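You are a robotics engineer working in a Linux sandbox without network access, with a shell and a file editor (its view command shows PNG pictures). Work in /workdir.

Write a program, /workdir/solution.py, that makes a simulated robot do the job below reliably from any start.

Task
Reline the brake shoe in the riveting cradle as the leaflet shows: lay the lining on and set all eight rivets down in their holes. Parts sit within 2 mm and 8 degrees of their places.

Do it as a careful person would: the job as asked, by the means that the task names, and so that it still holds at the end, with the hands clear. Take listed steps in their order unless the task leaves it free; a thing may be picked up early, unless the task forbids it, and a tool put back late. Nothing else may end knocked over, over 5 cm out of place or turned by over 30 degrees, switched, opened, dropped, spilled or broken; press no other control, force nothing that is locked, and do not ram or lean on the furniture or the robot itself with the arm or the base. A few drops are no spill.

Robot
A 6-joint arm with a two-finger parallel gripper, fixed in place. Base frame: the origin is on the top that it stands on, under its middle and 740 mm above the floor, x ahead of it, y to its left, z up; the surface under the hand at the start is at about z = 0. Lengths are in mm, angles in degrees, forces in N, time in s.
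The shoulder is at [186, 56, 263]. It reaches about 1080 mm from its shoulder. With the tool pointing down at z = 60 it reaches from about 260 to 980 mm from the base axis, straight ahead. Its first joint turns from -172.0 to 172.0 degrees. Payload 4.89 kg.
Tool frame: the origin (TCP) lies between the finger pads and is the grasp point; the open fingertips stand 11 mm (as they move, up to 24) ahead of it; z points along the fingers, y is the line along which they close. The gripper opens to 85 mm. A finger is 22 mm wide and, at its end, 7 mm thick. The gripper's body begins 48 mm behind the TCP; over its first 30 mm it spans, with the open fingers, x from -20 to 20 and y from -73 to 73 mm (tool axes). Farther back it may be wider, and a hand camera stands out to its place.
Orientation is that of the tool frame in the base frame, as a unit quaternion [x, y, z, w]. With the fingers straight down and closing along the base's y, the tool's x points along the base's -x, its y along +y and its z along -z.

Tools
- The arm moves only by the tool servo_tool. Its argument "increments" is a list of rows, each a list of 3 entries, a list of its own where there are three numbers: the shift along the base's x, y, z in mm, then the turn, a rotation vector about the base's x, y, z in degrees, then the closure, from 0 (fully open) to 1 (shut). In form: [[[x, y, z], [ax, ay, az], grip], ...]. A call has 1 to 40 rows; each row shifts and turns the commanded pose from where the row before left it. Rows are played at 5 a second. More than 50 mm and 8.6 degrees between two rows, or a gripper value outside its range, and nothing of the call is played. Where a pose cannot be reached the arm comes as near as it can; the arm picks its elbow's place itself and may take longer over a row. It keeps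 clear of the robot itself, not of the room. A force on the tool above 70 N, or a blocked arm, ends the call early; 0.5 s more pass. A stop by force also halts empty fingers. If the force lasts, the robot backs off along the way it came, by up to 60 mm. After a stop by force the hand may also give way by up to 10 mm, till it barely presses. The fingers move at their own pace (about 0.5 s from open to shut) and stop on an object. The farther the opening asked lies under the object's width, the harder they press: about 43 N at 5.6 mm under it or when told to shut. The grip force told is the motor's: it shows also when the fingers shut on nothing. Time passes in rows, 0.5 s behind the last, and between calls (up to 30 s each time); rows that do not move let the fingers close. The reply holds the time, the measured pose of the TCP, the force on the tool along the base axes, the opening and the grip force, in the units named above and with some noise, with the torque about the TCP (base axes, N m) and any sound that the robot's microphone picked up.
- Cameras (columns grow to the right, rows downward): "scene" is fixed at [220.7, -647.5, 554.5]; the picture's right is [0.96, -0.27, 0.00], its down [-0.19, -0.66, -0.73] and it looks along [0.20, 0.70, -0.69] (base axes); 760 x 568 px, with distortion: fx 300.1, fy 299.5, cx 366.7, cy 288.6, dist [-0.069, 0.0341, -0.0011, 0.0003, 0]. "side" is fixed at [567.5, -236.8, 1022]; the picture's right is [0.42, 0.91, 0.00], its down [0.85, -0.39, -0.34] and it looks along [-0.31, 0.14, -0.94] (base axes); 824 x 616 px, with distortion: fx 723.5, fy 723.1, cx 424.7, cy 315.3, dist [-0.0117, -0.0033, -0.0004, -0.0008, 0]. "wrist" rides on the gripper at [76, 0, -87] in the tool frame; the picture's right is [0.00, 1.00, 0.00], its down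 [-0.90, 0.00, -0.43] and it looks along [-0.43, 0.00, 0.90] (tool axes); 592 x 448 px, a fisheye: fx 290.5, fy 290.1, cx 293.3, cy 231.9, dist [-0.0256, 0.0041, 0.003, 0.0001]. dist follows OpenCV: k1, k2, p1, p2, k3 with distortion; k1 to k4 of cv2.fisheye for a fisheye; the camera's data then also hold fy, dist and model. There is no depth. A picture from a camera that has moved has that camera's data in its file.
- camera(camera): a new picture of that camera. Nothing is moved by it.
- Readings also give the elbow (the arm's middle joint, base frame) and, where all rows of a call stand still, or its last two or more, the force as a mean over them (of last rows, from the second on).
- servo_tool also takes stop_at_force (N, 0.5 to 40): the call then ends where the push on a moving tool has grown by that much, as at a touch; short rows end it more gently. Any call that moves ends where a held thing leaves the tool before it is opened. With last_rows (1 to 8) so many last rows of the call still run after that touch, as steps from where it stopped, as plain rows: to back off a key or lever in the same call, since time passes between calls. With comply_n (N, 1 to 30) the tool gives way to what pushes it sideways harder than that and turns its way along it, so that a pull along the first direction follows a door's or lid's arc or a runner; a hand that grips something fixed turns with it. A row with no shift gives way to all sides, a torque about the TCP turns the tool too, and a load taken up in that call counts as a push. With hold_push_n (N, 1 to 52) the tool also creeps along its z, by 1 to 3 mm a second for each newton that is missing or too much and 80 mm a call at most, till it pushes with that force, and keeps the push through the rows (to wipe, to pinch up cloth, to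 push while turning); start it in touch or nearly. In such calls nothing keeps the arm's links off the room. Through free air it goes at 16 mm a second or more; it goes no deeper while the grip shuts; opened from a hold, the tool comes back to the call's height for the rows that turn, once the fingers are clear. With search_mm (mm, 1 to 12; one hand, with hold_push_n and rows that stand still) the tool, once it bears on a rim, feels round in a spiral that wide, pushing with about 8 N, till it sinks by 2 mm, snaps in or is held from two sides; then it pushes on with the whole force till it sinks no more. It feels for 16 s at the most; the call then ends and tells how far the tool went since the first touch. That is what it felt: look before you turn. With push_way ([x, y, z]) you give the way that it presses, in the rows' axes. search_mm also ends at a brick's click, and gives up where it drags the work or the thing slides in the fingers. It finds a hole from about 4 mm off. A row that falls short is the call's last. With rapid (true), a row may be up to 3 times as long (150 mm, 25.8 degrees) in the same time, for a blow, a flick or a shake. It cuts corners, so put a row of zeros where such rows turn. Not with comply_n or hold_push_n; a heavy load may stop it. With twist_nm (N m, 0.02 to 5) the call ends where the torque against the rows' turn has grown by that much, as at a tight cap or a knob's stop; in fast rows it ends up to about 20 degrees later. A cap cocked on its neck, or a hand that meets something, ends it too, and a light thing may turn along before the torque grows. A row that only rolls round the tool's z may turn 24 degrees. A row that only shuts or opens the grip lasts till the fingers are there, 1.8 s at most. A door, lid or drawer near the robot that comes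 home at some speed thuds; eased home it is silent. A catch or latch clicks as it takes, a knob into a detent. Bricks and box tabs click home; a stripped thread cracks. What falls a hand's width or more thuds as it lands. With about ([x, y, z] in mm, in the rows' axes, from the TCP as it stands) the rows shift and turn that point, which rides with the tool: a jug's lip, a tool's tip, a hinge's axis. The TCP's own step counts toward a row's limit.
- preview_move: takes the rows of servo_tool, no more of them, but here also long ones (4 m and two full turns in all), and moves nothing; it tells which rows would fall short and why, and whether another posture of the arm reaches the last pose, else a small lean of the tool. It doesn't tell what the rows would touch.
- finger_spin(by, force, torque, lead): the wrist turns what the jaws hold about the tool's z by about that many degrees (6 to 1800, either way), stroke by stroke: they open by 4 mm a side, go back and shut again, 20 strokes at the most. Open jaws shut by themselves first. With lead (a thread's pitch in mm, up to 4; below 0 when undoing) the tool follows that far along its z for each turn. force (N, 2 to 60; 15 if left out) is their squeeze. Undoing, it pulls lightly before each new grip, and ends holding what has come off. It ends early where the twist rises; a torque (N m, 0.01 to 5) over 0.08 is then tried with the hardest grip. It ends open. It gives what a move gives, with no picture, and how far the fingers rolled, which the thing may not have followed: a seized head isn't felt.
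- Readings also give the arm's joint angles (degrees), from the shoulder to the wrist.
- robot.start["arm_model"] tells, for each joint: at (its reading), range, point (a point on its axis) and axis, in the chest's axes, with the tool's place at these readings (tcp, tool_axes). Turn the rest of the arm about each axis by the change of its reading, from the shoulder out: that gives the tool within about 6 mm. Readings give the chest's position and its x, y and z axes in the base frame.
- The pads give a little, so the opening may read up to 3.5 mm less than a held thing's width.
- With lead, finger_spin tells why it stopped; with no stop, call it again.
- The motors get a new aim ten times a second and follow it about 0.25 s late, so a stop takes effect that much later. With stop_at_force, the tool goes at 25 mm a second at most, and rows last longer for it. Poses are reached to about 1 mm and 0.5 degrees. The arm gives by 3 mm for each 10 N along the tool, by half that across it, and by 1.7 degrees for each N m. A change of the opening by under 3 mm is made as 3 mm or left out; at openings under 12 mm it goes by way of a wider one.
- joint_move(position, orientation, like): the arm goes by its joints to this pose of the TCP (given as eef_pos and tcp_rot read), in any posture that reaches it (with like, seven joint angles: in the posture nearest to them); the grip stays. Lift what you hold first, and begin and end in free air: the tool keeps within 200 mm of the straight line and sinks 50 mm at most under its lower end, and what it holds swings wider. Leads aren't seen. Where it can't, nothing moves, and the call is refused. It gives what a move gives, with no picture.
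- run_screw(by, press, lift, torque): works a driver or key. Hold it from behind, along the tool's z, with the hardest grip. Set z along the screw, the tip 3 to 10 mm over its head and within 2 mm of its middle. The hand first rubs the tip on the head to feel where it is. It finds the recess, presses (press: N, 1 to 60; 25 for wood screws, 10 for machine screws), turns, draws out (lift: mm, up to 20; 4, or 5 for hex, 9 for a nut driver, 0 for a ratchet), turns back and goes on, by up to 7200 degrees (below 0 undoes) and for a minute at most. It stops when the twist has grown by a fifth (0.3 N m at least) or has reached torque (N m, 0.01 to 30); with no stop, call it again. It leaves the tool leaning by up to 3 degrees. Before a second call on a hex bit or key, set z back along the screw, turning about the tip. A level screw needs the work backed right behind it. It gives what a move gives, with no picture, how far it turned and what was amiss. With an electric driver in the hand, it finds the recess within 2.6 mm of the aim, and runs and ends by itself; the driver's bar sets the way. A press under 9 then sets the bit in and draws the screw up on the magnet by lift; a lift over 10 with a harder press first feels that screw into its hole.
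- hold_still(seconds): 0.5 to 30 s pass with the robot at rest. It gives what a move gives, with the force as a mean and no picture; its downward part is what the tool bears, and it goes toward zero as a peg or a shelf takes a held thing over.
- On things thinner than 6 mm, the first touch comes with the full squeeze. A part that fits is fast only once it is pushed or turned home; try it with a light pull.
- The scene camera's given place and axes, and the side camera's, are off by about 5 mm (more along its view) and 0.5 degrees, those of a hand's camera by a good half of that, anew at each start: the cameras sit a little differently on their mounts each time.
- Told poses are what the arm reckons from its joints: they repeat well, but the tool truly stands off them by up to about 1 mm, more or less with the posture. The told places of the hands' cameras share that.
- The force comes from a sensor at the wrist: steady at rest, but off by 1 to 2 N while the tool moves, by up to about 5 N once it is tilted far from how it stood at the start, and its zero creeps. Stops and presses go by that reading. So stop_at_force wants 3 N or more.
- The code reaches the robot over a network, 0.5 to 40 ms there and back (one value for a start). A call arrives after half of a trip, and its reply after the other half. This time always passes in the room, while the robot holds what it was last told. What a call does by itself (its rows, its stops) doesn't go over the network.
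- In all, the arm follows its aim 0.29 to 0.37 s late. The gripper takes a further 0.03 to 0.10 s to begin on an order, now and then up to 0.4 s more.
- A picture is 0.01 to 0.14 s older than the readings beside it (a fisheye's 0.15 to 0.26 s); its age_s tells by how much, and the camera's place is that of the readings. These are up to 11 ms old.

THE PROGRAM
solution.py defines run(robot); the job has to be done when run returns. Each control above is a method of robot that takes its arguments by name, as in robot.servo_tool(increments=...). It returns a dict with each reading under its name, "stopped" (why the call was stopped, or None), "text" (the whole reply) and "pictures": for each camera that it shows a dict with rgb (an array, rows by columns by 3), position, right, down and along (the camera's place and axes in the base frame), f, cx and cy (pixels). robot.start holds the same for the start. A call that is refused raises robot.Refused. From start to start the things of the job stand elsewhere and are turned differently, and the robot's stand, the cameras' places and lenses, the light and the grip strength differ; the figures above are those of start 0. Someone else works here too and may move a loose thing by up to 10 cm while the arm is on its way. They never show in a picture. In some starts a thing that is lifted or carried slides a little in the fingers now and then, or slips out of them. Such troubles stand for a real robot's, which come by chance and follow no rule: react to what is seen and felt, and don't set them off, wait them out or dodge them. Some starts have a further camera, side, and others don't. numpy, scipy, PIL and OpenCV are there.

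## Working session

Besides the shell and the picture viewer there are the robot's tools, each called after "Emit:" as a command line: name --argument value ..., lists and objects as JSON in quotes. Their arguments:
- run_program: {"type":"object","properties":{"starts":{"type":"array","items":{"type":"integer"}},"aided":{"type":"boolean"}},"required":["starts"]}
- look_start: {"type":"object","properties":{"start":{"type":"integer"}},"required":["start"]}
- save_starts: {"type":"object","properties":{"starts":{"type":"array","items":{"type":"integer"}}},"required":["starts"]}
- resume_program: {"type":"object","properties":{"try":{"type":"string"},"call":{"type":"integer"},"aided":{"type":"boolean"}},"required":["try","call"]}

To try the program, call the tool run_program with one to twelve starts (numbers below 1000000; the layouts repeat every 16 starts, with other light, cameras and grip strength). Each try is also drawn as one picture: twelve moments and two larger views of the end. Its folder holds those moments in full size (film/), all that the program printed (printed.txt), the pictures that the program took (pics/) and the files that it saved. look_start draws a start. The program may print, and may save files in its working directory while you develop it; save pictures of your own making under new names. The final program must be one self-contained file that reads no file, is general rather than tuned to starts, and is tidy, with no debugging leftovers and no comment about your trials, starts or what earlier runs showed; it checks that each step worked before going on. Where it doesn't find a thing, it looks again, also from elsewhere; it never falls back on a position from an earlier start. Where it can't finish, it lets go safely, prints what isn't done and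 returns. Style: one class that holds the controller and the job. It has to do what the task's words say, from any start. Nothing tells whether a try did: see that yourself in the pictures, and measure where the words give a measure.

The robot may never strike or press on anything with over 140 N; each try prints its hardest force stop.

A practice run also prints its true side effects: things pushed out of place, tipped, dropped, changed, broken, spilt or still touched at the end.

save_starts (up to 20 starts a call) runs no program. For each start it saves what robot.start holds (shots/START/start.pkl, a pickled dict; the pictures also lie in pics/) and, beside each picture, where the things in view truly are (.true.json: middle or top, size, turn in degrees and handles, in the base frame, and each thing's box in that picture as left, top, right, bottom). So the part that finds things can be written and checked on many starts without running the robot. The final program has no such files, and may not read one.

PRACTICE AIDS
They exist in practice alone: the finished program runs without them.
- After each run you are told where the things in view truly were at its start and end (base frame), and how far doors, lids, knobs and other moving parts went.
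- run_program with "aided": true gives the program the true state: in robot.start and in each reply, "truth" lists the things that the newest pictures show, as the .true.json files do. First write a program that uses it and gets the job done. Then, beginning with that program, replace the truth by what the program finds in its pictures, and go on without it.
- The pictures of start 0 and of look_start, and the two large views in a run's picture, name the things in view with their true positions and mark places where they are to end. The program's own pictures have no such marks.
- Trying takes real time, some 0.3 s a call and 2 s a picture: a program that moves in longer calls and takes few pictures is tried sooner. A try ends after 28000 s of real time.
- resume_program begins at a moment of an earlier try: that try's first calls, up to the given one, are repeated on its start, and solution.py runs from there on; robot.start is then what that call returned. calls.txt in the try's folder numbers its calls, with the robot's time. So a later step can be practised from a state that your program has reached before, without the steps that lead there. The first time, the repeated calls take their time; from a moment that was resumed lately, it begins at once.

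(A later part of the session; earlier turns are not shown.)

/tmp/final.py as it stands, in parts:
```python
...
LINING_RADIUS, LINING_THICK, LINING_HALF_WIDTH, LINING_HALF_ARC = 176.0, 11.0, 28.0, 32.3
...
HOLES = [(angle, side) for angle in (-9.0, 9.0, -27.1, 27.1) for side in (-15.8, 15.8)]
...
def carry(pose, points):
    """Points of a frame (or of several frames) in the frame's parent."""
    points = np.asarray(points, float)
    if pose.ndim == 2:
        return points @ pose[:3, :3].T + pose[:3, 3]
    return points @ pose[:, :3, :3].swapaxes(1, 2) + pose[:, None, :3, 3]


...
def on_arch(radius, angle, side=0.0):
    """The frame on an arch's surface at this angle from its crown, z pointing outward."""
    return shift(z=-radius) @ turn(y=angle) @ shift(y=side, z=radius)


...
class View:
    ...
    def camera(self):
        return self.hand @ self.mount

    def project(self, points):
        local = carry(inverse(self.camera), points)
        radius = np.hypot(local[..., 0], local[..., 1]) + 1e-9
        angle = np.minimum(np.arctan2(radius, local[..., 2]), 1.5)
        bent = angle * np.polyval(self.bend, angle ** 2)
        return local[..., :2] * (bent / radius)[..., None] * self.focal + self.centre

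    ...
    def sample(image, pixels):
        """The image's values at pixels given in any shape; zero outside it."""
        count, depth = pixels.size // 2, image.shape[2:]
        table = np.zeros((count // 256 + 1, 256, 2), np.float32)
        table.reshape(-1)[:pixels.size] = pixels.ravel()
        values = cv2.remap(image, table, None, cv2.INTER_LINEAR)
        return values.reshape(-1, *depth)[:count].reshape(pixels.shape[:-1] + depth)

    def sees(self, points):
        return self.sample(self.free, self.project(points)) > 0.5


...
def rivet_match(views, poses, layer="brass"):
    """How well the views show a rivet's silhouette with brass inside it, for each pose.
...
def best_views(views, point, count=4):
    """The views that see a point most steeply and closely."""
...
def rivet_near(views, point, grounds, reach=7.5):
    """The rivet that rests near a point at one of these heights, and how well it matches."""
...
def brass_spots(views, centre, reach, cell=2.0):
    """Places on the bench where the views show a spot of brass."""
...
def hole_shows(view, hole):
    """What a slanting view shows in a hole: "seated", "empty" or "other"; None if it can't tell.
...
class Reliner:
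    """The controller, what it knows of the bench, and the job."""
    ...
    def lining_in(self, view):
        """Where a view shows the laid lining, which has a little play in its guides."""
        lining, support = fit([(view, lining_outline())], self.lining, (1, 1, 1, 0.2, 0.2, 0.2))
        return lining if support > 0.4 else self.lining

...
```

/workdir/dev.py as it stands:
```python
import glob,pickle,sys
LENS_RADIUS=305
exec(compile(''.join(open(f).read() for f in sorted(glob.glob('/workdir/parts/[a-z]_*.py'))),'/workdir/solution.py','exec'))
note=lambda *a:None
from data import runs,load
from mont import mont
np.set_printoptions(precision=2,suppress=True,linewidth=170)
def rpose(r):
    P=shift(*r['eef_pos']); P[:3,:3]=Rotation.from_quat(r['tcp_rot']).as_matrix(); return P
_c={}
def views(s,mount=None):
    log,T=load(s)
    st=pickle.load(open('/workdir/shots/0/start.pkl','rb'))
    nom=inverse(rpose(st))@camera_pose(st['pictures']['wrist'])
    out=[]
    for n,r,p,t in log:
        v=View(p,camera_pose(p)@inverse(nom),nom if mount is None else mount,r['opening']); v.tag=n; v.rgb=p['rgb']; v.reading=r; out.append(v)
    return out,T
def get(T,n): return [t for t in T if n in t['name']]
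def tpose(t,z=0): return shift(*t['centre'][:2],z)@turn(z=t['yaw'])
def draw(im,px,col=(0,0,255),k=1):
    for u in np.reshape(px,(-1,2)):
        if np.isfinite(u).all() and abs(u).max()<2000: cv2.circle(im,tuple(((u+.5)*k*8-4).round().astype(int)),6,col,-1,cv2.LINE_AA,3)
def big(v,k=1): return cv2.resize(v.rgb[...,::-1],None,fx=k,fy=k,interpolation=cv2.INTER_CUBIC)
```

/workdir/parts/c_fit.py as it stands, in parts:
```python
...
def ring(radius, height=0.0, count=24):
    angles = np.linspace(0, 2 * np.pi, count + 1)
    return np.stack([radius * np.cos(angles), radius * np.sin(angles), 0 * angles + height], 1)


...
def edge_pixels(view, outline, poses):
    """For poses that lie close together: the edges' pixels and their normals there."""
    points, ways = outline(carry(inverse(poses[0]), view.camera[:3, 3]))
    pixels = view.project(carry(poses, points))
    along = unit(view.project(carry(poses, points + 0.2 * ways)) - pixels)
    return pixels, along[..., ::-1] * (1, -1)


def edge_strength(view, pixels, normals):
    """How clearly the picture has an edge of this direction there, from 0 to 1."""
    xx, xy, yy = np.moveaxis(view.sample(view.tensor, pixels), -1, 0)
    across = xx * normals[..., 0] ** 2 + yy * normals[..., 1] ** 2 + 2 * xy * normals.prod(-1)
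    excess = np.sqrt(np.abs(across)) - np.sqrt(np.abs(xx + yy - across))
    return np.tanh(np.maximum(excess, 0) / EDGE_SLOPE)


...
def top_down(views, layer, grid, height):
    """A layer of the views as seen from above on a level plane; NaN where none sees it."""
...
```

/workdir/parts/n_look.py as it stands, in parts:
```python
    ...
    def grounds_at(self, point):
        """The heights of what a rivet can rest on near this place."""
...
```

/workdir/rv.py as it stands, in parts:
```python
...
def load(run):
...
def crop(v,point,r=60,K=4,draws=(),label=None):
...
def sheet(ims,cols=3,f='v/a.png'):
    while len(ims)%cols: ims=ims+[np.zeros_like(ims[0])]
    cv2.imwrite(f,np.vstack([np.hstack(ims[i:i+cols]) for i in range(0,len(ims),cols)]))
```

Emit:
run_program --starts '[31,32,33,34,35,36,37,38,39,40,41,42]'

```text
start 31: the program ran to its end; ended at 326 s after 209 calls; force stops 0; side effects: none; picture: runs/027_start31/film.png
truly, at the start (base frame, mm): new brake lining middle [291.0, 215.0, 32.0], turned -94.0 degrees; brass rivet middle [219.0, -109.0, 10.0], turned 0.0 degrees; brass rivet middle [416.0, -166.0, 10.0], turned -67.0 degrees; brass rivet middle [221.0, -339.0, 22.0], turned 175.0 degrees; brass rivet middle [320.0, -312.0, 22.0], turned -90.0 degrees; brass rivet middle [220.0, -425.0, 22.0], turned 171.0 degrees; brass rivet middle [320.0, -358.0, 22.0], turned -90.0 degrees; brass rivet middle [217.0, -462.0, 10.0], turned 46.0 degrees; brass rivet middle [356.0, -224.0, 10.0], turned 10.0 degrees; rivet board middle [315.0, -335.0, 10.0], turned -90.0 degrees; relining leaflet middle [548.0, -82.0, 133.0], turned -89.0 degrees
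truly, at the end (base frame, mm): new brake lining middle [310.0, -75.0, 89.0], turned -90.0 degrees; brass rivet middle [326.0, -49.0, 92.0], turned 79.0 degrees; brass rivet middle [294.0, -100.0, 92.0], turned -102.0 degrees; brass rivet middle [325.0, -1.0, 76.0], turned -10.0 degrees; brass rivet middle [294.0, -1.0, 76.0], turned -53.0 degrees; brass rivet middle [326.0, -149.0, 76.0], turned 171.0 degrees; brass rivet middle [294.0, -149.0, 76.0], turned -81.0 degrees; brass rivet middle [294.0, -49.0, 92.0], turned 139.0 degrees; brass rivet middle [326.0, -100.0, 92.0], turned 11.0 degrees; riveting cradle middle [310.0, -75.0, 49.0], turned -90.0 degrees; relining leaflet middle [548.0, -82.0, 133.0], turned -89.0 degrees; rivet board middle [315.0, -335.0, 10.0], turned -90.0 degrees; lining board middle [311.0, 213.0, 6.0], turned -94.0 degrees

start 32: the program ran to its end; ended at 599 s after 411 calls; force stops 0; side effects: none; picture: runs/027_start32/film.png
truly, at the start (base frame, mm): new brake lining middle [286.0, 213.0, 32.0], turned -98.0 degrees; brass rivet middle [225.0, -30.0, 10.0], turned -107.0 degrees; brass rivet middle [396.0, -188.0, 10.0], turned 53.0 degrees; brass rivet middle [281.0, -229.0, 22.0], turned -98.0 degrees; brass rivet middle [348.0, -305.0, 22.0], turned -90.0 degrees; brass rivet middle [167.0, -301.0, 10.0], turned -59.0 degrees; brass rivet middle [348.0, -351.0, 22.0], turned -90.0 degrees; brass rivet middle [252.0, -377.0, 22.0], turned -80.0 degrees; brass rivet middle [427.0, -420.0, 22.0], turned 135.0 degrees; rivet board middle [343.0, -328.0, 10.0], turned -90.0 degrees; riveting cradle middle [310.0, -75.0, 49.0], turned -90.0 degrees; relining leaflet middle [571.0, -56.0, 133.0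], turned -92.0 degrees
truly, at the end (base frame, mm): new brake lining middle [310.0, -75.0, 89.0], turned -90.0 degrees; brass rivet middle [326.0, -49.0, 92.0], turned -43.0 degrees; brass rivet middle [294.0, -100.0, 92.0], turned 34.0 degrees; brass rivet middle [325.0, -1.0, 76.0], turned -177.0 degrees; brass rivet middle [326.0, -149.0, 76.0], turned 86.0 degrees; brass rivet middle [326.0, -100.0, 92.0], turned -10.0 degrees; brass rivet middle [294.0, -149.0, 76.0], turned -79.0 degrees; brass rivet middle [294.0, -49.0, 92.0], turned -79.0 degrees; brass rivet middle [294.0, -1.0, 76.0], turned 170.0 degrees; riveting cradle middle [310.0, -75.0, 49.0], turned -90.0 degrees; rivet board middle [343.0, -329.0, 10.0], turned -90.0 degrees; relining leaflet middle [571.0, -56.0, 133.0], turned -92.0 degrees; lining board middle [306.0, 210.0, 6.0], turned -98.0 degrees

start 33: the program ran to its end; ended at 354 s after 222 calls; force stops 0; side effects: none; picture: runs/027_start33/film.png
truly, at the start (base frame, mm): new brake lining middle [305.0, 244.0, 32.0], turned -83.0 degrees; brass rivet middle [226.0, -244.0, 22.0], turned -47.0 degrees; brass rivet middle [419.0, 35.0, 10.0], turned -69.0 degrees; brass rivet middle [260.0, -400.0, 22.0], turned -161.0 degrees; brass rivet middle [330.0, -275.0, 22.0], turned -81.0 degrees; brass rivet middle [209.0, -93.0, 10.0], turned 3.0 degrees; brass rivet middle [337.0, -320.0, 22.0], turned -81.0 degrees; brass rivet middle [185.0, -226.0, 10.0], turned 51.0 degrees; brass rivet middle [375.0, -288.0, 22.0], turned -79.0 degrees; relining leaflet middle [569.0, -15.0, 133.0], turned -93.0 degrees; riveting cradle middle [310.0, -25.0, 49.0], turned -90.0 degrees; rivet board middle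 [329.0, -298.0, 10.0], turned -81.0 degrees
truly, at the end (base frame, mm): new brake lining middle [310.0, -25.0, 89.0], turned -90.0 degrees; brass rivet middle [295.0, 1.0, 92.0], turned -9.0 degrees; brass rivet middle [326.0, 1.0, 92.0], turned -79.0 degrees; brass rivet middle [294.0, 49.0, 76.0], turned -31.0 degrees; brass rivet middle [326.0, 49.0, 76.0], turned 33.0 degrees; brass rivet middle [294.0, -51.0, 92.0], turned 98.0 degrees; brass rivet middle [294.0, -99.0, 76.0], turned -101.0 degrees; brass rivet middle [326.0, -51.0, 92.0], turned 82.0 degrees; brass rivet middle [325.0, -99.0, 76.0], turned 69.0 degrees; riveting cradle middle [310.0, -25.0, 49.0], turned -90.0 degrees; relining leaflet middle [569.0, -15.0, 133.0], turned -93.0 degrees; rivet board middle [329.0, -298.0, 10.0], turned -81.0 degrees; lining board middle [325.0, 246.0, 6.0], turned -83.0 degrees

start 34: the program ran to its end; ended at 312 s after 200 calls; force stops 0; side effects: none; picture: runs/027_start34/film.png
truly, at the start (base frame, mm): new brake lining middle [301.0, 198.0, 32.0], turned -88.0 degrees; brass rivet middle [212.0, -173.0, 10.0], turned -42.0 degrees; brass rivet middle [419.0, -26.0, 10.0], turned -26.0 degrees; brass rivet middle [169.0, -348.0, 10.0], turned -131.0 degrees; brass rivet middle [328.0, -327.0, 22.0], turned -86.0 degrees; brass rivet middle [259.0, -469.0, 10.0], turned -105.0 degrees; brass rivet middle [332.0, -373.0, 22.0], turned -86.0 degrees; brass rivet middle [238.0, -395.0, 22.0], turned 20.0 degrees; brass rivet middle [393.0, -188.0, 10.0], turned -117.0 degrees; rivet board middle [325.0, -350.0, 10.0], turned -86.0 degrees
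truly, at the end (base frame, mm): new brake lining middle [310.0, -75.0, 89.0], turned -90.0 degrees; brass rivet middle [326.0, -101.0, 92.0], turned -36.0 degrees; brass rivet middle [326.0, -50.0, 92.0], turned -34.0 degrees; brass rivet middle [325.0, -1.0, 77.0], turned 31.0 degrees; brass rivet middle [294.0, -1.0, 77.0], turned 53.0 degrees; brass rivet middle [295.0, -50.0, 92.0], turned -81.0 degrees; brass rivet middle [294.0, -149.0, 76.0], turned -75.0 degrees; brass rivet middle [326.0, -149.0, 76.0], turned -2.0 degrees; brass rivet middle [294.0, -101.0, 92.0], turned -148.0 degrees; riveting cradle middle [310.0, -75.0, 49.0], turned -90.0 degrees; relining leaflet middle [560.0, -48.0, 133.0], turned -90.0 degrees; rivet board middle [325.0, -350.0, 10.0], turned -86.0 degrees; lining board middle [321.0, 199.0, 6.0], turned -88.0 degrees

start 35: the program ran to its end; ended at 327 s after 211 calls; force stops 0; side effects: none; picture: runs/027_start35/film.png
truly, at the start (base frame, mm): new brake lining middle [293.0, 307.0, 32.0], turned -98.0 degrees; brass rivet middle [256.0, -127.0, 6.0], turned 170.0 degrees; brass rivet middle [392.0, 155.0, 10.0], turned -168.0 degrees; brass rivet middle [224.0, -53.0, 10.0], turned 32.0 degrees; brass rivet middle [332.0, -217.0, 22.0], turned -90.0 degrees; brass rivet middle [168.0, -317.0, 10.0], turned 104.0 degrees; brass rivet middle [332.0, -263.0, 22.0], turned -90.0 degrees; brass rivet middle [252.0, -345.0, 10.0], turned -135.0 degrees; brass rivet middle [409.0, -174.0, 22.0], turned 101.0 degrees; rivet board middle [327.0, -240.0, 10.0], turned -90.0 degrees
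truly, at the end (base frame, mm): new brake lining middle [310.0, 25.0, 89.0], turned -90.0 degrees; brass rivet middle [294.0, 99.0, 76.0], turned -147.0 degrees; brass rivet middle [326.0, 50.0, 92.0], turned -179.0 degrees; brass rivet middle [294.0, -1.0, 92.0], turned 147.0 degrees; brass rivet middle [326.0, 99.0, 76.0], turned -33.0 degrees; brass rivet middle [325.0, -49.0, 76.0], turned 171.0 degrees; brass rivet middle [294.0, -49.0, 76.0], turned -87.0 degrees; brass rivet middle [294.0, 51.0, 92.0], turned -55.0 degrees; brass rivet middle [326.0, -1.0, 92.0], turned 102.0 degrees; riveting cradle middle [310.0, 25.0, 49.0], turned -90.0 degrees; relining leaflet middle [552.0, 62.0, 133.0], turned -89.0 degrees; rivet board middle [327.0, -240.0, 10.0], turned -90.0 degrees; lining board middle [312.0, 304.0, 6.0], turned -98.0 degrees; new pad board middle [220.0, -230.0, -163.0], turned -90.0 degrees

start 36: the program ran to its end; ended at 534 s after 354 calls; force stops 0; side effects: none; picture: runs/027_start36/film.png
truly, at the start (base frame, mm): new brake lining middle [287.0, 291.0, 32.0], turned -91.0 degrees; brass rivet middle [263.0, -330.0, 22.0], turned 175.0 degrees; brass rivet middle [399.0, -258.0, 22.0], turned 79.0 degrees; brass rivet middle [183.0, -297.0, 10.0], turned 118.0 degrees; brass rivet middle [342.0, -212.0, 22.0], turned -93.0 degrees; brass rivet middle [190.0, -222.0, 10.0], turned -162.0 degrees; brass rivet middle [340.0, -258.0, 22.0], turned -93.0 degrees; brass rivet middle [292.0, -378.0, 10.0], turned -53.0 degrees; brass rivet middle [414.0, -350.0, 6.0], turned 8.0 degrees; relining leaflet middle [562.0, 49.0, 133.0], turned -88.0 degrees; riveting cradle middle [310.0, 25.0, 49.0], turned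 -90.0 degrees; lining board middle [307.0, 290.0, 6.0], turned -91.0 degrees
truly, at the end (base frame, mm): new brake lining middle [310.0, 25.0, 89.0], turned -90.0 degrees; brass rivet middle [326.0, -49.0, 77.0], turned -125.0 degrees; brass rivet middle [326.0, 0.0, 92.0], turned 126.0 degrees; brass rivet middle [294.0, 99.0, 76.0], turned -10.0 degrees; brass rivet middle [294.0, 51.0, 92.0], turned -101.0 degrees; brass rivet middle [294.0, 0.0, 92.0], turned -79.0 degrees; brass rivet middle [325.0, 99.0, 76.0], turned 4.0 degrees; brass rivet middle [325.0, 51.0, 92.0], turned 34.0 degrees; brass rivet middle [294.0, -49.0, 77.0], turned 30.0 degrees; riveting cradle middle [310.0, 25.0, 49.0], turned -90.0 degrees; relining leaflet middle [562.0, 49.0, 133.0], turned -88.0 degrees; rivet board middle [336.0, -235.0, 10.0], turned -93.0 degrees; lining board middle [307.0, 290.0, 6.0], turned -91.0 degrees

start 37: the program ran to its end; ended at 542 s after 324 calls; force stops 0; side effects: none; picture: runs/027_start37/film.png
truly, at the start (base frame, mm): new brake lining middle [294.0, 209.0, 32.0], turned -91.0 degrees; brass rivet middle [212.0, -205.0, 10.0], turned -178.0 degrees; brass rivet middle [403.0, -9.0, 10.0], turned 104.0 degrees; brass rivet middle [238.0, -446.0, 6.0], turned 68.0 degrees; brass rivet middle [320.0, -312.0, 22.0], turned -90.0 degrees; brass rivet middle [286.0, -293.0, 22.0], turned 132.0 degrees; brass rivet middle [320.0, -358.0, 22.0], turned -90.0 degrees; brass rivet middle [179.0, -419.0, 10.0], turned 23.0 degrees; brass rivet middle [347.0, -442.0, 10.0], turned 125.0 degrees; rivet board middle [315.0, -335.0, 10.0], turned -90.0 degrees
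truly, at the end (base frame, mm): new brake lining middle [310.0, -75.0, 89.0], turned -90.0 degrees; brass rivet middle [294.0, -100.0, 92.0], turned -136.0 degrees; brass rivet middle [326.0, -49.0, 92.0], turned 91.0 degrees; brass rivet middle [325.0, -149.0, 77.0], turned 4.0 degrees; brass rivet middle [294.0, -1.0, 76.0], turned 31.0 degrees; brass rivet middle [326.0, -100.0, 92.0], turned 124.0 degrees; brass rivet middle [325.0, -1.0, 76.0], turned 167.0 degrees; brass rivet middle [294.0, -149.0, 77.0], turned 29.0 degrees; brass rivet middle [294.0, -49.0, 92.0], turned 124.0 degrees; riveting cradle middle [310.0, -75.0, 49.0], turned -90.0 degrees; rivet board middle [315.0, -334.0, 10.0], turned -90.0 degrees; relining leaflet middle [575.0, -107.0, 133.0], turned -91.0 degrees; lining board middle [314.0, 209.0, 6.0], turned -91.0 degrees

start 38: the program ran to its end; ended at 544 s after 367 calls; force stops 0; side effects: none; picture: runs/027_start38/film.png
truly, at the start (base frame, mm): new brake lining middle [299.0, 197.0, 32.0], turned -90.0 degrees; brass rivet middle [224.0, -109.0, 10.0], turned 146.0 degrees; brass rivet middle [406.0, -443.0, 10.0], turned -170.0 degrees; brass rivet middle [210.0, -212.0, 10.0], turned 100.0 degrees; brass rivet middle [320.0, -312.0, 22.0], turned -90.0 degrees; brass rivet middle [304.0, -230.0, 10.0], turned -151.0 degrees; brass rivet middle [320.0, -358.0, 22.0], turned -90.0 degrees; brass rivet middle [303.0, -430.0, 22.0], turned -108.0 degrees; brass rivet middle [404.0, -158.0, 10.0], turned 147.0 degrees; rivet board middle [315.0, -335.0, 10.0], turned -90.0 degrees; riveting cradle middle [310.0, -75.0, 49.0], turned -90.0 degrees; relining leaflet middle [570.0, -42.0,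 133.0], turned -93.0 degrees
truly, at the end (base frame, mm): new brake lining middle [312.0, -71.0, 89.0], turned -88.0 degrees; brass rivet middle [328.0, -45.0, 92.0], turned -167.0 degrees; brass rivet middle [299.0, -145.0, 76.0], turned -169.0 degrees; brass rivet middle [329.0, -96.0, 92.0], turned 118.0 degrees; brass rivet middle [295.0, 3.0, 77.0], turned -29.0 degrees; brass rivet middle [330.0, -144.0, 76.0], turned -169.0 degrees; brass rivet middle [326.0, 3.0, 77.0], turned 55.0 degrees; brass rivet middle [296.0, -46.0, 92.0], turned -101.0 degrees; brass rivet middle [298.0, -97.0, 92.0], turned 170.0 degrees; riveting cradle middle [313.0, -71.0, 49.0], turned -88.0 degrees; rivet board middle [315.0, -335.0, 10.0], turned -90.0 degrees; relining leaflet middle [570.0, -42.0, 133.0], turned -93.0 degrees; lining board middle [319.0, 197.0, 6.0], turned -90.0 degrees

start 39: the program ran to its end; ended at 301 s after 205 calls; force stops 0; side effects: none; picture: runs/027_start39/film.png
truly, at the start (base frame, mm): new brake lining middle [295.0, 285.0, 32.0], turned -90.0 degrees; brass rivet middle [272.0, -127.0, 10.0], turned 100.0 degrees; brass rivet middle [400.0, -289.0, 22.0], turned 125.0 degrees; brass rivet middle [225.0, -319.0, 22.0], turned 106.0 degrees; brass rivet middle [320.0, -212.0, 22.0], turned -90.0 degrees; brass rivet middle [192.0, -290.0, 10.0], turned 15.0 degrees; brass rivet middle [320.0, -258.0, 22.0], turned -90.0 degrees; brass rivet middle [217.0, -216.0, 22.0], turned -145.0 degrees; brass rivet middle [394.0, -18.0, 10.0], turned 151.0 degrees; relining leaflet middle [557.0, 12.0, 133.0], turned -84.0 degrees; riveting cradle middle [310.0, 25.0, 49.0], turned -90.0 degrees; lining board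 middle [315.0, 285.0, 6.0], turned -90.0 degrees
truly, at the end (base frame, mm): new brake lining middle [310.0, 25.0, 89.0], turned -90.0 degrees; brass rivet middle [294.0, -1.0, 92.0], turned 101.0 degrees; brass rivet middle [294.0, -49.0, 76.0], turned 128.0 degrees; brass rivet middle [294.0, 50.0, 92.0], turned 101.0 degrees; brass rivet middle [326.0, -1.0, 92.0], turned -94.0 degrees; brass rivet middle [326.0, -49.0, 76.0], turned 10.0 degrees; brass rivet middle [326.0, 99.0, 77.0], turned -30.0 degrees; brass rivet middle [294.0, 99.0, 77.0], turned -78.0 degrees; brass rivet middle [326.0, 50.0, 92.0], turned 145.0 degrees; riveting cradle middle [310.0, 25.0, 49.0], turned -90.0 degrees; relining leaflet middle [557.0, 12.0, 133.0], turned -84.0 degrees; rivet board middle [315.0, -235.0, 10.0], turned -90.0 degrees; lining board middle [315.0, 285.0, 6.0], turned -90.0 degrees; new pad board middle [220.0, -230.0, -163.0], turned -90.0 degrees

start 40: the program ran to its end; ended at 604 s after 409 calls; force stops 0; side effects: none; picture: runs/027_start40/film.png
truly, at the start (base frame, mm): new brake lining middle [300.0, 189.0, 32.0], turned -95.0 degrees; brass rivet middle [202.0, -404.0, 6.0], turned -90.0 degrees; brass rivet middle [341.0, -240.0, 22.0], turned 78.0 degrees; brass rivet middle [239.0, -457.0, 10.0], turned -71.0 degrees; brass rivet middle [320.0, -312.0, 22.0], turned -90.0 degrees; brass rivet middle [192.0, -454.0, 10.0], turned -143.0 degrees; brass rivet middle [320.0, -358.0, 22.0], turned -90.0 degrees; brass rivet middle [299.0, -466.0, 10.0], turned 95.0 degrees; brass rivet middle [391.0, -229.0, 10.0], turned 128.0 degrees; rivet board middle [315.0, -335.0, 10.0], turned -90.0 degrees
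truly, at the end (base frame, mm): new brake lining middle [309.0, -75.0, 89.0], turned -90.0 degrees; brass rivet middle [202.0, -404.0, 6.0], turned -90.0 degrees; brass rivet middle [325.0, -49.0, 92.0], turned 98.0 degrees; brass rivet middle [294.0, -1.0, 76.0], turned -31.0 degrees; brass rivet middle [325.0, -100.0, 92.0], turned -91.0 degrees; brass rivet middle [325.0, -1.0, 76.0], turned -78.0 degrees; brass rivet middle [294.0, -149.0, 76.0], turned -53.0 degrees; brass rivet middle [294.0, -50.0, 92.0], turned 102.0 degrees; brass rivet middle [294.0, -100.0, 92.0], turned 105.0 degrees; riveting cradle middle [310.0, -75.0, 49.0], turned -90.0 degrees; relining leaflet middle [563.0, -41.0, 133.0], turned -93.0 degrees; lining board middle [320.0, 187.0, 6.0], turned -95.0 degrees; rivet board middle [319.0, -336.0, 10.0], turned -91.0 degrees
Stopped: no further rivet is found.
Not done: 1 of the eight rivets are not set.

start 41: the program ran to its end; ended at 322 s after 206 calls; force stops 0; side effects: none; picture: runs/027_start41/film.png
truly, at the start (base frame, mm): new brake lining middle [291.0, 202.0, 32.0], turned -90.0 degrees; brass rivet middle [205.0, -391.0, 6.0], turned 109.0 degrees; brass rivet middle [379.0, -256.0, 22.0], turned 47.0 degrees; brass rivet middle [296.0, -412.0, 22.0], turned 161.0 degrees; brass rivet middle [313.0, -319.0, 22.0], turned -81.0 degrees; brass rivet middle [215.0, -199.0, 10.0], turned 29.0 degrees; brass rivet middle [321.0, -364.0, 22.0], turned -81.0 degrees; brass rivet middle [211.0, -89.0, 10.0], turned -59.0 degrees; brass rivet middle [402.0, -333.0, 22.0], turned -132.0 degrees; rivet board middle [312.0, -343.0, 10.0], turned -81.0 degrees
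truly, at the end (base frame, mm): new brake lining middle [309.0, -75.0, 89.0], turned -90.0 degrees; brass rivet middle [294.0, -1.0, 76.0], turned 53.0 degrees; brass rivet middle [326.0, -101.0, 92.0], turned 37.0 degrees; brass rivet middle [294.0, -50.0, 92.0], turned 163.0 degrees; brass rivet middle [326.0, -1.0, 76.0], turned 53.0 degrees; brass rivet middle [294.0, -101.0, 92.0], turned 56.0 degrees; brass rivet middle [325.0, -149.0, 76.0], turned -78.0 degrees; brass rivet middle [326.0, -50.0, 92.0], turned 13.0 degrees; brass rivet middle [294.0, -149.0, 76.0], turned -127.0 degrees; riveting cradle middle [310.0, -75.0, 49.0], turned -90.0 degrees; relining leaflet middle [556.0, -38.0, 133.0], turned -93.0 degrees; rivet board middle [312.0, -342.0, 10.0], turned -81.0 degrees; lining board middle [311.0, 202.0, 6.0], turned -90.0 degrees

start 42: the program ran to its end; ended at 360 s after 241 calls; force stops 0; side effects: none; picture: runs/027_start42/film.png
truly, at the start (base frame, mm): new brake lining middle [299.0, 195.0, 32.0], turned -99.0 degrees; brass rivet middle [304.0, -232.0, 10.0], turned -24.0 degrees; brass rivet middle [412.0, -146.0, 10.0], turned -179.0 degrees; brass rivet middle [202.0, -478.0, 10.0], turned 174.0 degrees; brass rivet middle [340.0, -317.0, 22.0], turned -87.0 degrees; brass rivet middle [180.0, -394.0, 10.0], turned -39.0 degrees; brass rivet middle [342.0, -363.0, 22.0], turned -87.0 degrees; brass rivet middle [232.0, -179.0, 10.0], turned -124.0 degrees; brass rivet middle [373.0, -444.0, 10.0], turned -180.0 degrees; relining leaflet middle [572.0, -101.0, 133.0], turned -90.0 degrees; riveting cradle middle [310.0, -75.0, 49.0], turned -90.0 degrees; rivet board middle [336.0, -340.0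, 10.0], turned -87.0 degrees
truly, at the end (base frame, mm): new brake lining middle [310.0, -74.0, 89.0], turned -90.0 degrees; brass rivet middle [326.0, -100.0, 92.0], turned -27.0 degrees; brass rivet middle [294.0, -100.0, 92.0], turned 143.0 degrees; brass rivet middle [326.0, -148.0, 77.0], turned 65.0 degrees; brass rivet middle [294.0, -1.0, 76.0], turned -63.0 degrees; brass rivet middle [294.0, -148.0, 77.0], turned 97.0 degrees; brass rivet middle [325.0, -1.0, 76.0], turned -23.0 degrees; brass rivet middle [326.0, -49.0, 92.0], turned -101.0 degrees; brass rivet middle [294.0, -49.0, 92.0], turned -169.0 degrees; riveting cradle middle [310.0, -75.0, 49.0], turned -90.0 degrees; relining leaflet middle [572.0, -101.0, 133.0], turned -90.0 degrees; rivet board middle [336.0, -340.0, 10.0], turned -87.0 degrees; lining board middle [319.0, 192.0, 6.0], turned -99.0 degrees; new pad board middle [220.0, -330.0, -163.0], turned -90.0 degrees
```

```bash
cd /workdir; python3 summ.py 27 1000; grep -E " rivets " runs/027_start40/notes.txt | cut -c1-250
```

```text
start31  f L:6.6,0.1 off[-1.7 -0.4 0.6 -0.4 -0.0 0.0] f f s0d16:5.1,8.4,1.8 s1d16:0.6 s2d16:5.2,7.9,4.3,7.7,6.8,9.1,-0.6 s3d16:0.8 s4d16:0.4 s5d16:0.3 f s6d16:0.6 s7d16:0.4 | 326s cpu20
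start32  f L:0.0 off[-1.1 1.4 0.1 0.0 0.3 -0.2] f f s0d16:0.0 s1d15:0.7 s2d16:0.6 again#25:empty <c112#25 a rivet is not down in its hole> s2d16:11.3,11.4,11.2,11.4,11.6,11.4,11.2,11.2,11.3 <c150#30 a rivet does not go into its hole> s2d16:10.6,10.7,10.9,10.6,10.8,10.6,10.6,10.9,10.8 <c173#31 a rivet does not go into its hole> ASIDE <c181#32 a rivet had to be put down again> s2d16:11.5,11.3,11.4,11.5,11.3,11.3,11.4,11.5,11.5 <c237#43 a rivet does not go into its hole> s2d16:10.8,11.1,11.1,11.2,10.9,10.9,11.1,11.0,10.9 <c260#44 a rivet does not go into its hole> ASIDE <c265#45 the arm fell short of its aim> <c266#45 the arm fell short of its aim> ASIDE <c273#46 a rivet had to be put down again> s3d16:-0.2 s4d16:0.3 s5d16:-0.2 <c348#65 a rivet is not as it was seen> f s6d16:0.4 s7d14:-0.6 again#79:seated | 599s cpu68
start33  f L:5.2,0.1 off[-0.9 0.4 0.5 -0.2 -0.2 -0.4] f f s0d16:0.1 s1d16:-0.1 s2d15:0.3 s3d16:-0.2 s4d16:-0.3 again#31:seated s5d16:0.8 s6d16:0.2 <c189#41 the part is not between the fingers> f s7d15:-0.0 | 354s cpu33
start34  f L:-0.4 off[-0.3 0.2 -0.2 -0.6 -0.2 0.0] f f s0d16:-0.3 s1d16:0.3 s2d16:4.2,4.5,7.1,8.4,-0.4 s3d16:0.1 s4d16:0.3 s5d16:0.3 f s6d16:0.6 s7d16:-0.0 | 312s cpu20
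start35  f L:-0.0 off[-0.6 0.6 -0.2 -0.0 -0.1 0.2] f f s0d16:7.1,9.2,0.7 s1d16:0.4 s2d15:-0.8 s3d16:0.2 f s4d14:-0.7 again#35:seated s5d16:-0.4 s6d16:-0.2 s7d16:0.1 | 327s cpu23
start36  f L:-0.4 off[-1.1 -0.3 -0.1 -0.3 0.2 -0.0] f f <c73#16 a part slipped out of the fingers> s0d16:0.1 s1d16:-0.4 s2d16:6.4,7.1,5.7,7.1,5.6,5.8,1.2 again#29:other PRESS-0.3 s3d16:6.5,6.3,6.0,4.0,2.7,2.9,2.0 again#34:other PRESS8.9 PRESS8.5 PRESS-0.1 <c193#36 the part is not between the fingers> [#41 held 0.56 [1.6 -0.1 1.2][4.5 -6.9 -1.6]] ASIDE <c220#42 a rivet had to be put down again> s4d15:-0.2 <c253#49 a part slipped out of the fingers> s5d16:0.4 s6d15:0.2 f s7d15:-0.4 | 534s cpu45
start37  f L:6.5,0.0 off[1.7 -0.6 0.3 -0.1 0.2 -0.1] f f s0d16:0.4 s1d16:0.3 s2d16:3.5,6.9,6.1,8.3,6.9,8.4,6.7,0.6 s3d16:0.1 s4d16:0.2 <c163#31 a part slipped out of the fingers> f s5d15:3.2,3.5,6.7,3.3,0.1 again#39:seated s6d16:5.8,5.7,6.0,0.0 <c242#46 a part slipped out of the fingers> <c254#50 a rivet is not as it was seen> f <c268#54 a rivet is not as it was seen> f [#59 held 0.19 [-0.7 -0.2 -0.3][4.9 -5.5 -0.0]] ASIDE <c293#59 a rivet had to be put down again> s7d15:0.2 | 542s cpu67
start38  f L:-0.7 off[-1.1 0.6 -0.9 -0.2 0.0 -0.0] f f s0d16:-0.3 s1d16:1.0 s2d16:4.2,4.8,7.2,7.5,7.2,9.4,8.1,7.9,7.7 <c123#23 a rivet does not go into its hole> s2d16:0.4 s3d15:-0.2 s4d16:-0.3 s5d16:0.4 f s6d16:7.7,9.8,0.6 s7d14:3.3,3.4,3.5,3.2,3.4,3.3,3.4,3.2,3.3 again#46:empty <c247#46 a rivet is not down in its hole> <c256#49 a rivet lies where the fingers cannot take> fr ASIDE <c282#54 a rivet had to be put down again> [#59 held 0.58 [-2.9 0.1 -2.4][4.6 8.2 -1.5]] s7d16:8.3,6.4,8.1,8.2,8.2,8.2,8.2,6.2,8.3 <c323#60 a rivet does not go into its hole> s7d16:7.8,7.7,7.6,8.0,6.8,7.9,8.0,2.8 again#63:other f PRESS7.4 PRESS-0.7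 again#65:seated | 544s cpu37
start39  f L:6.8,-0.0 off[0.2 0.3 0.1 0.1 0.2 0.6] f f s0d16:4.2,7.0,7.1,8.7,3.5,7.6,8.5,0.8 s1d16:-0.1 s2d16:-0.2 s3d16:-0.3 s4d16:-0.0 s5d16:0.7 s6d16:0.1 s7d16:0.1 | 301s cpu19
start40  f L:7.0,-0.5 off[-1.1 0.3 -0.5 -0.2 -0.1 -0.2] f f s0d16:0.6 s1d16:0.6 s2d16:0.7 s3d16:0.2 s4d16:0.4 again#31:other PRESS-0.1 s5d16:0.0 f s6d16:7.0,0.8 <c212#48 the arm finds no free way> f <c290#72 the part is not between the fingers> f <c369#96 the part is not between the fingers> <c409#109 no further rivet is found> <c409#109 no further rivet is found> <c409#109 no further rivet is found> <c409#109 no further rivet is found> <c409#109 no further rivet is found> <c409#109 no further rivet is found> <c409#109 no further rivet is found> <c409#109 no further rivet is found> <c409#109 no further rivet is found> <c409#109 no further rivet is found> <c409#109 no further rivet is found> <c409#109 no further rivet is found> <c409#109 no further rivet is found> <c409#109 no further rivet is found> <c409#109 no further rivet is found> <c409#109 no further rivet is found> <c409#109 no further rivet is found> <c409#109 no further rivet is found> <c409#109 no further rivet is found> <c409#109 no
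start41  f L:-0.1 off[0.2 -0.6 0.2 -0.4 -0.0 -0.2] f f s0d16:0.5 s1d15:0.4 s2d16:0.1 s3d16:0.3 f s4d15:5.7,-0.5 s5d16:-0.3 s6d16:-0.3 s7d16:0.6 | 322s cpu22
start42  f L:-0.1 off[-0.4 -0.3 0.1 -0.4 0.1 0.0] f f s0d16:0.6 s1d16:0.6 s2d16:-0.2 s3d16:-0.4 s4d16:-0.6 s5d16:-0.0 f <c163#34 the part is not between the fingers> s6d15:0.2 again#42:seated s7d16:8.4,9.7,9.7,7.5,9.2,7.6,9.2,9.0,8.8 <c223#44 a rivet does not go into its hole> s7d14:0.6 | 360s cpu23
99s c63 #15 rivets ((0.85 (192 -455 21) 1.00) (0.80 (299 -467 21) 1.00) (0.78 (239 -457 21) 1.00) (0.71 (319 -313 33) 1.00) (0.68 (340 -241 33) 1.00) (0.66 (390 -230 21) 1.00) (0.61 (319 -358 33) 1.00))
317s c203 #45 rivets ()
330s c212 #48 rivets ((0.40 (223 -243 13) 0.90))
348s c221 #51 rivets ()
374s c242 #58 rivets ()
387s c251 #61 rivets ()
405s c272 #68 rivets ()
418s c281 #71 rivets ((0.35 (222 -244 14) 0.90))
455s c300 #75 rivets ()
490s c323 #82 rivets ()
504s c332 #85 rivets ()
524s c353 #92 rivets ()
536s c362 #95 rivets ((0.35 (227 -243 9) -0.80))
569s c379 #99 rivets ()
589s c400 #106 rivets ()
604s c409 #109 rivets ()
```

```bash
cd /workdir && cat > t12.py <<'E'
from rv import *
vs,st=load('027_start40')
p=np.array([202,-404,6.]); ims=[]
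for i in range(len(vs)):
    v=vs[i]
    if v.sees(p[None])[0] and np.linalg.norm(v.camera[:3,3]-p)<400:
        c=crop(v,p,30,3,label=i); px=v.project(p).round().astype(int)
        b=np.pad(v.layers['brass'],60)[px[1]+30:px[1]+90,px[0]+30:px[0]+90]
        b=cv2.resize(np.dstack([b*255]*3).astype(np.uint8),(180,180),interpolation=0)
        ims.append(np.vstack([c,b])); print(i,v.camera[:3,3].round())
sheet(ims[:12],6)
E
python3 t12.py
```

```text
12 [ 321. -166.  289.]
13 [ 226. -276.  290.]
15 [ 226. -476.  290.]
16 [ 363. -506.  183.]
19 [ 353. -314.  195.]
25 [ 272. -370.  196.]
28 [ 213. -528.  183.]
33 [ 118. -456.  184.]
36 [ 375. -409.  196.]
42 [ 200. -130.  290.]
43 [ 331. -240.  290.]
44 [ 201. -341.  290.]
48 [ 237. -135.  287.]
49 [ 259. -182.  213.]
50 [ 259. -307.  212.]
51 [ 344. -245.  187.]
56 [ 180. -206.  290.]
58 [ 180. -406.  290.]
65 [ 321. -166.  290.]
66 [ 226. -276.  290.]
68 [ 226. -476.  290.]
73 [ 186. -309.  212.]
74 [ 102. -247.  187.]
75 [ 186. -184.  212.]
79 [ 200. -132.  289.]
80 [ 331. -242.  289.]
81 [ 201. -342.  289.]
90 [ 182. -207.  290.]
92 [ 181. -408.  290.]
96 [ 178. -275.  186.]
97 [ 155. -243.  212.]
99 [ 166. -348.  187.]
103 [ 321. -167.  290.]
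104 [ 227. -277.  290.]
106 [ 227. -477.  290.]
```

View /workdir/v/a.png

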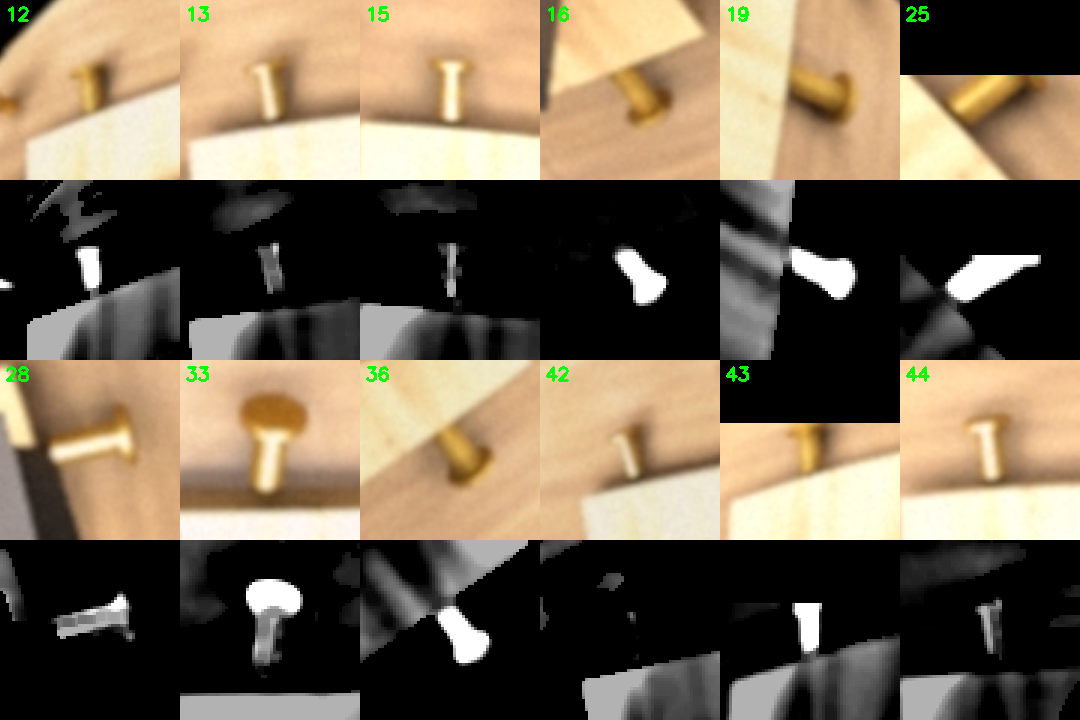

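```bash
cd /workdir && cat > t12.py <<'E'
from rv import *
vs,st=load('027_start40')
me=Reliner.__new__(Reliner); me.__dict__.update(st); me.rivets=[]; me.seated=[False]*8
p=np.array([202,-404,6.])
def dog(views,cell=2.):
    steps=np.arange(-60,60,cell); grid=np.dstack(np.meshgrid(steps,steps,indexing='ij'))+p[:2]
    b=np.nan_to_num(top_down(views,'brass',grid,8.4)); s=ndimage.gaussian_filter(b,3/cell)-ndimage.gaussian_filter(b,10/cell)
    return s[24:37,24:37].max().round(2)
for e in (15,45,58,68,82,92):
    V=vs[e-6:e+1]
    r=rivet_near(V,np.r_[p[:2],12],me.grounds_at(p))
    print(e,dog(V),[dog([v]) for v in V if v.sees(p[None])[0]],r[0][:3,3].round(),r[0][2,2].round(1),round(r[1],2),round(rivet_match(best_views(V,p),r[0][None],'shine')[0],2),len(brass_spots(V,me.cradle[:3,3],540)))
E
python3 t12.py | sed 's/np.float64//g'
```

```text
15 0.21 [(-0.03), (0.55), (0.2), (0.18)] [ 192. -407.    8.] 0.2 0.34 0.37 24
45 0.26 [(0.06), (0.57), (0.23)] [ 198. -403.    0.] -1.0 0.25 0.3 28
58 0.15 [(0.14), (0.16)] [ 204. -403.    8.] 0.2 0.32 0.48 19
68 0.21 [(0.01), (0.53), (0.25), (0.18)] [ 213. -400.    8.] 0.2 0.33 0.34 27
82 0.21 [(0.06), (0.57), (0.19)] [ 197. -403.    0.] -1.0 0.22 0.26 38
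92 0.2 [(-0.0), (0.19), (0.21)] [ 205. -403.    8.] 0.2 0.34 0.43 20
```

```bash
cd /workdir && cat > t12.py <<'E'
from rv import *
vs,st=load('027_start40')
me=Reliner.__new__(Reliner); me.__dict__.update(st); me.rivets=[]; me.seated=[False]*8
V=[vs[i] for i in (28,33,19,16)]
P=max([(rivet_near(V,np.array([202,-404,12.]),[0.0]))],key=lambda r:r[1]); print(P[0][:3].round(1),P[1]); P=P[0]
inside=np.vstack([ring(4.5, -1, 6)[1:], [(0, 0, -1), (0, 0, -8), (0, 0, -13)]])
ims=[]
for i in (12,13,15,42,43,44,56,58,33,28):
    v=vs[i]; px,n=edge_pixels(v,rivet_outline,P[None])
    print(i,(edge_strength(v,px,n)*v.sample(v.free,px)).mean().round(2),v.sample(v.layers['brass'],v.project(carry(P,inside))).round(1))
    ims.append(crop(v,carry(P,(0,0,-10)),20,6,[(px[0],(0,0,255))],i))
sheet(ims,5)
E
python3 t12.py | sed 's/np.float64//g'
```

```text
[[  -0.2    0.    -1.   192. ]
 [  -0.    -1.    -0.  -405.7]
 [  -1.     0.     0.2    8.4]] 0.6449830864160528
12 0.59 [1.  0.3 0.7 0.6 0.3 0.9 0.9 1.  1. ]
13 0.42 [0.  0.  0.2 0.3 0.3 0.1 0.1 0.4 0.5]
15 0.47 [0.  0.2 0.6 0.1 0.1 0.2 0.5 0.5 0.4]
42 0.53 [-0.  0.  0. -0.  0.  0. -0. -0. -0.]
43 0.38 [1.  0.4 1.  1.  1.  1.  1.  1.  1. ]
44 0.51 [-0.   0.   0.6  0.3  0.5  0.   0.3  0.7  0.6]
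56 0.61 [-0.  -0.   0.1  0.2  0.4  0.2 -0.   0.4  0.4]
58 0.63 [ 0.3  0.2  0.4  0.2  0.2  0.  -0.   0.4  0.3]
33 0.82 [1.  1.  0.6 1.  1.  1.  1.  0.5 0.6]
28 0.44 [1.  0.7 0.3 0.5 0.2 0.9 0.6 0.7 0.7]
```

View /workdir/v/a.png

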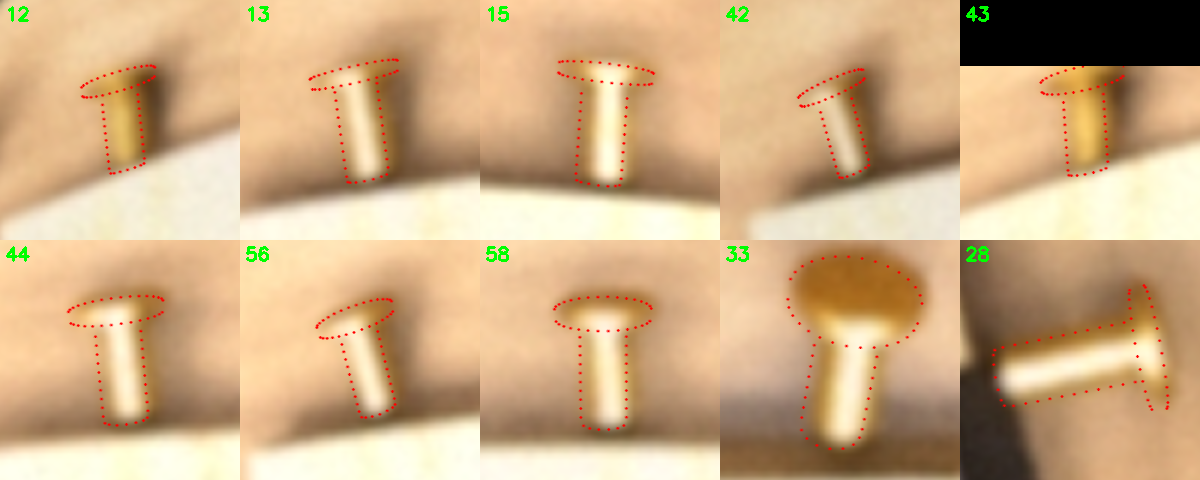

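```bash
cd /workdir && grep -E " seat | set | rivets " runs/027_start32/notes.txt | cut -c1-150 | sed -n 2,22p; cat > t12.py <<'E'
from rv import *
vs,st=load('027_start32')
me=Reliner.__new__(Reliner); me.__dict__.update(st)
ims=[]
for i in (23,24,25,26,27,28,30,33,34,35):
    v=vs[i]; h=me.lining_in(v)@on_arch(LINING_RADIUS,*HOLES[2]); hole_shows.last=0
    print(i,hole_shows(v,h),np.round(hole_shows.last,2))
    ims.append(crop(v,h[:3,3],24,5,[(v.project(carry(h,ring(8.4,0,12))),(0,0,255))],i))
sheet(ims,5)
E
python3 t12.py | sed 's/np.float64//g'
```

```text
124s c74 #17 set 0 depth 16.00 lining [0.1 -0.5 -0.2]
131s c79 #18 seat 0 seated (0.55 1.00 1.00 0.00)
149s c89 #20 set 1 depth 15.00 lining [-1.3 -1.3 0.3]
156s c94 #21 seat 1 seated (0.38 1.00 1.00 0.00)
170s c104 #23 set 2 depth 16.00 lining [-2.0 -0.5 -0.1]
177s c109 #24 seat 2 empty (0.59 0.00 1.00 0.00)
179s c112 #25 seat again 2 empty (0.52 0.00 1.00 0.00)
190s c121 #28 rivets ((0.62 (282 -229 33) 1.00))
206s c131 #30 set 2 depth 16.00 lining [-1.8 -0.9 -0.4]
237s c154 #31 set 2 depth 15.50 lining [-1.0 -1.3 -0.8]
283s c190 #35 rivets ((0.83 (280 170 33) 1.00) (0.40 (346 43 23) 0.50))
292s c199 #38 rivets ((0.52 (281 -229 32) 0.90) (0.40 (248 -233 16) -0.90))
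304s c208 #41 rivets ((0.67 (282 -230 33) 1.00))
320s c218 #43 set 2 depth 16.00 lining [-0.2 -1.1 -0.5]
352s c241 #44 set 2 depth 15.50 lining [-0.2 0.4 -0.3]
407s c282 #49 rivets ((0.88 (280 171 33) 1.00) (0.87 (287 216 33) 1.00))
417s c291 #52 rivets ()
427s c300 #55 rivets ()
445s c310 #57 set 3 depth 16.00 lining [0.3 -0.6 -0.1]
452s c315 #58 seat 3 seated (0.55 1.00 1.00 0.00)
469s c325 #60 set 4 depth 16.00 lining [-0.5 -0.1 0.3]
23 other [0.54 0.   0.67 0.14]
24 empty [0.59 0.   1.   0.  ]
25 empty [0.52 0.   1.   0.  ]
26 empty [0.43 0.   1.   0.  ]
27 None 0
28 empty [0.58 0.   1.   0.  ]
30 other [0.54 1.   1.   0.14]
33 None 0
34 None 0
35 None 0
```

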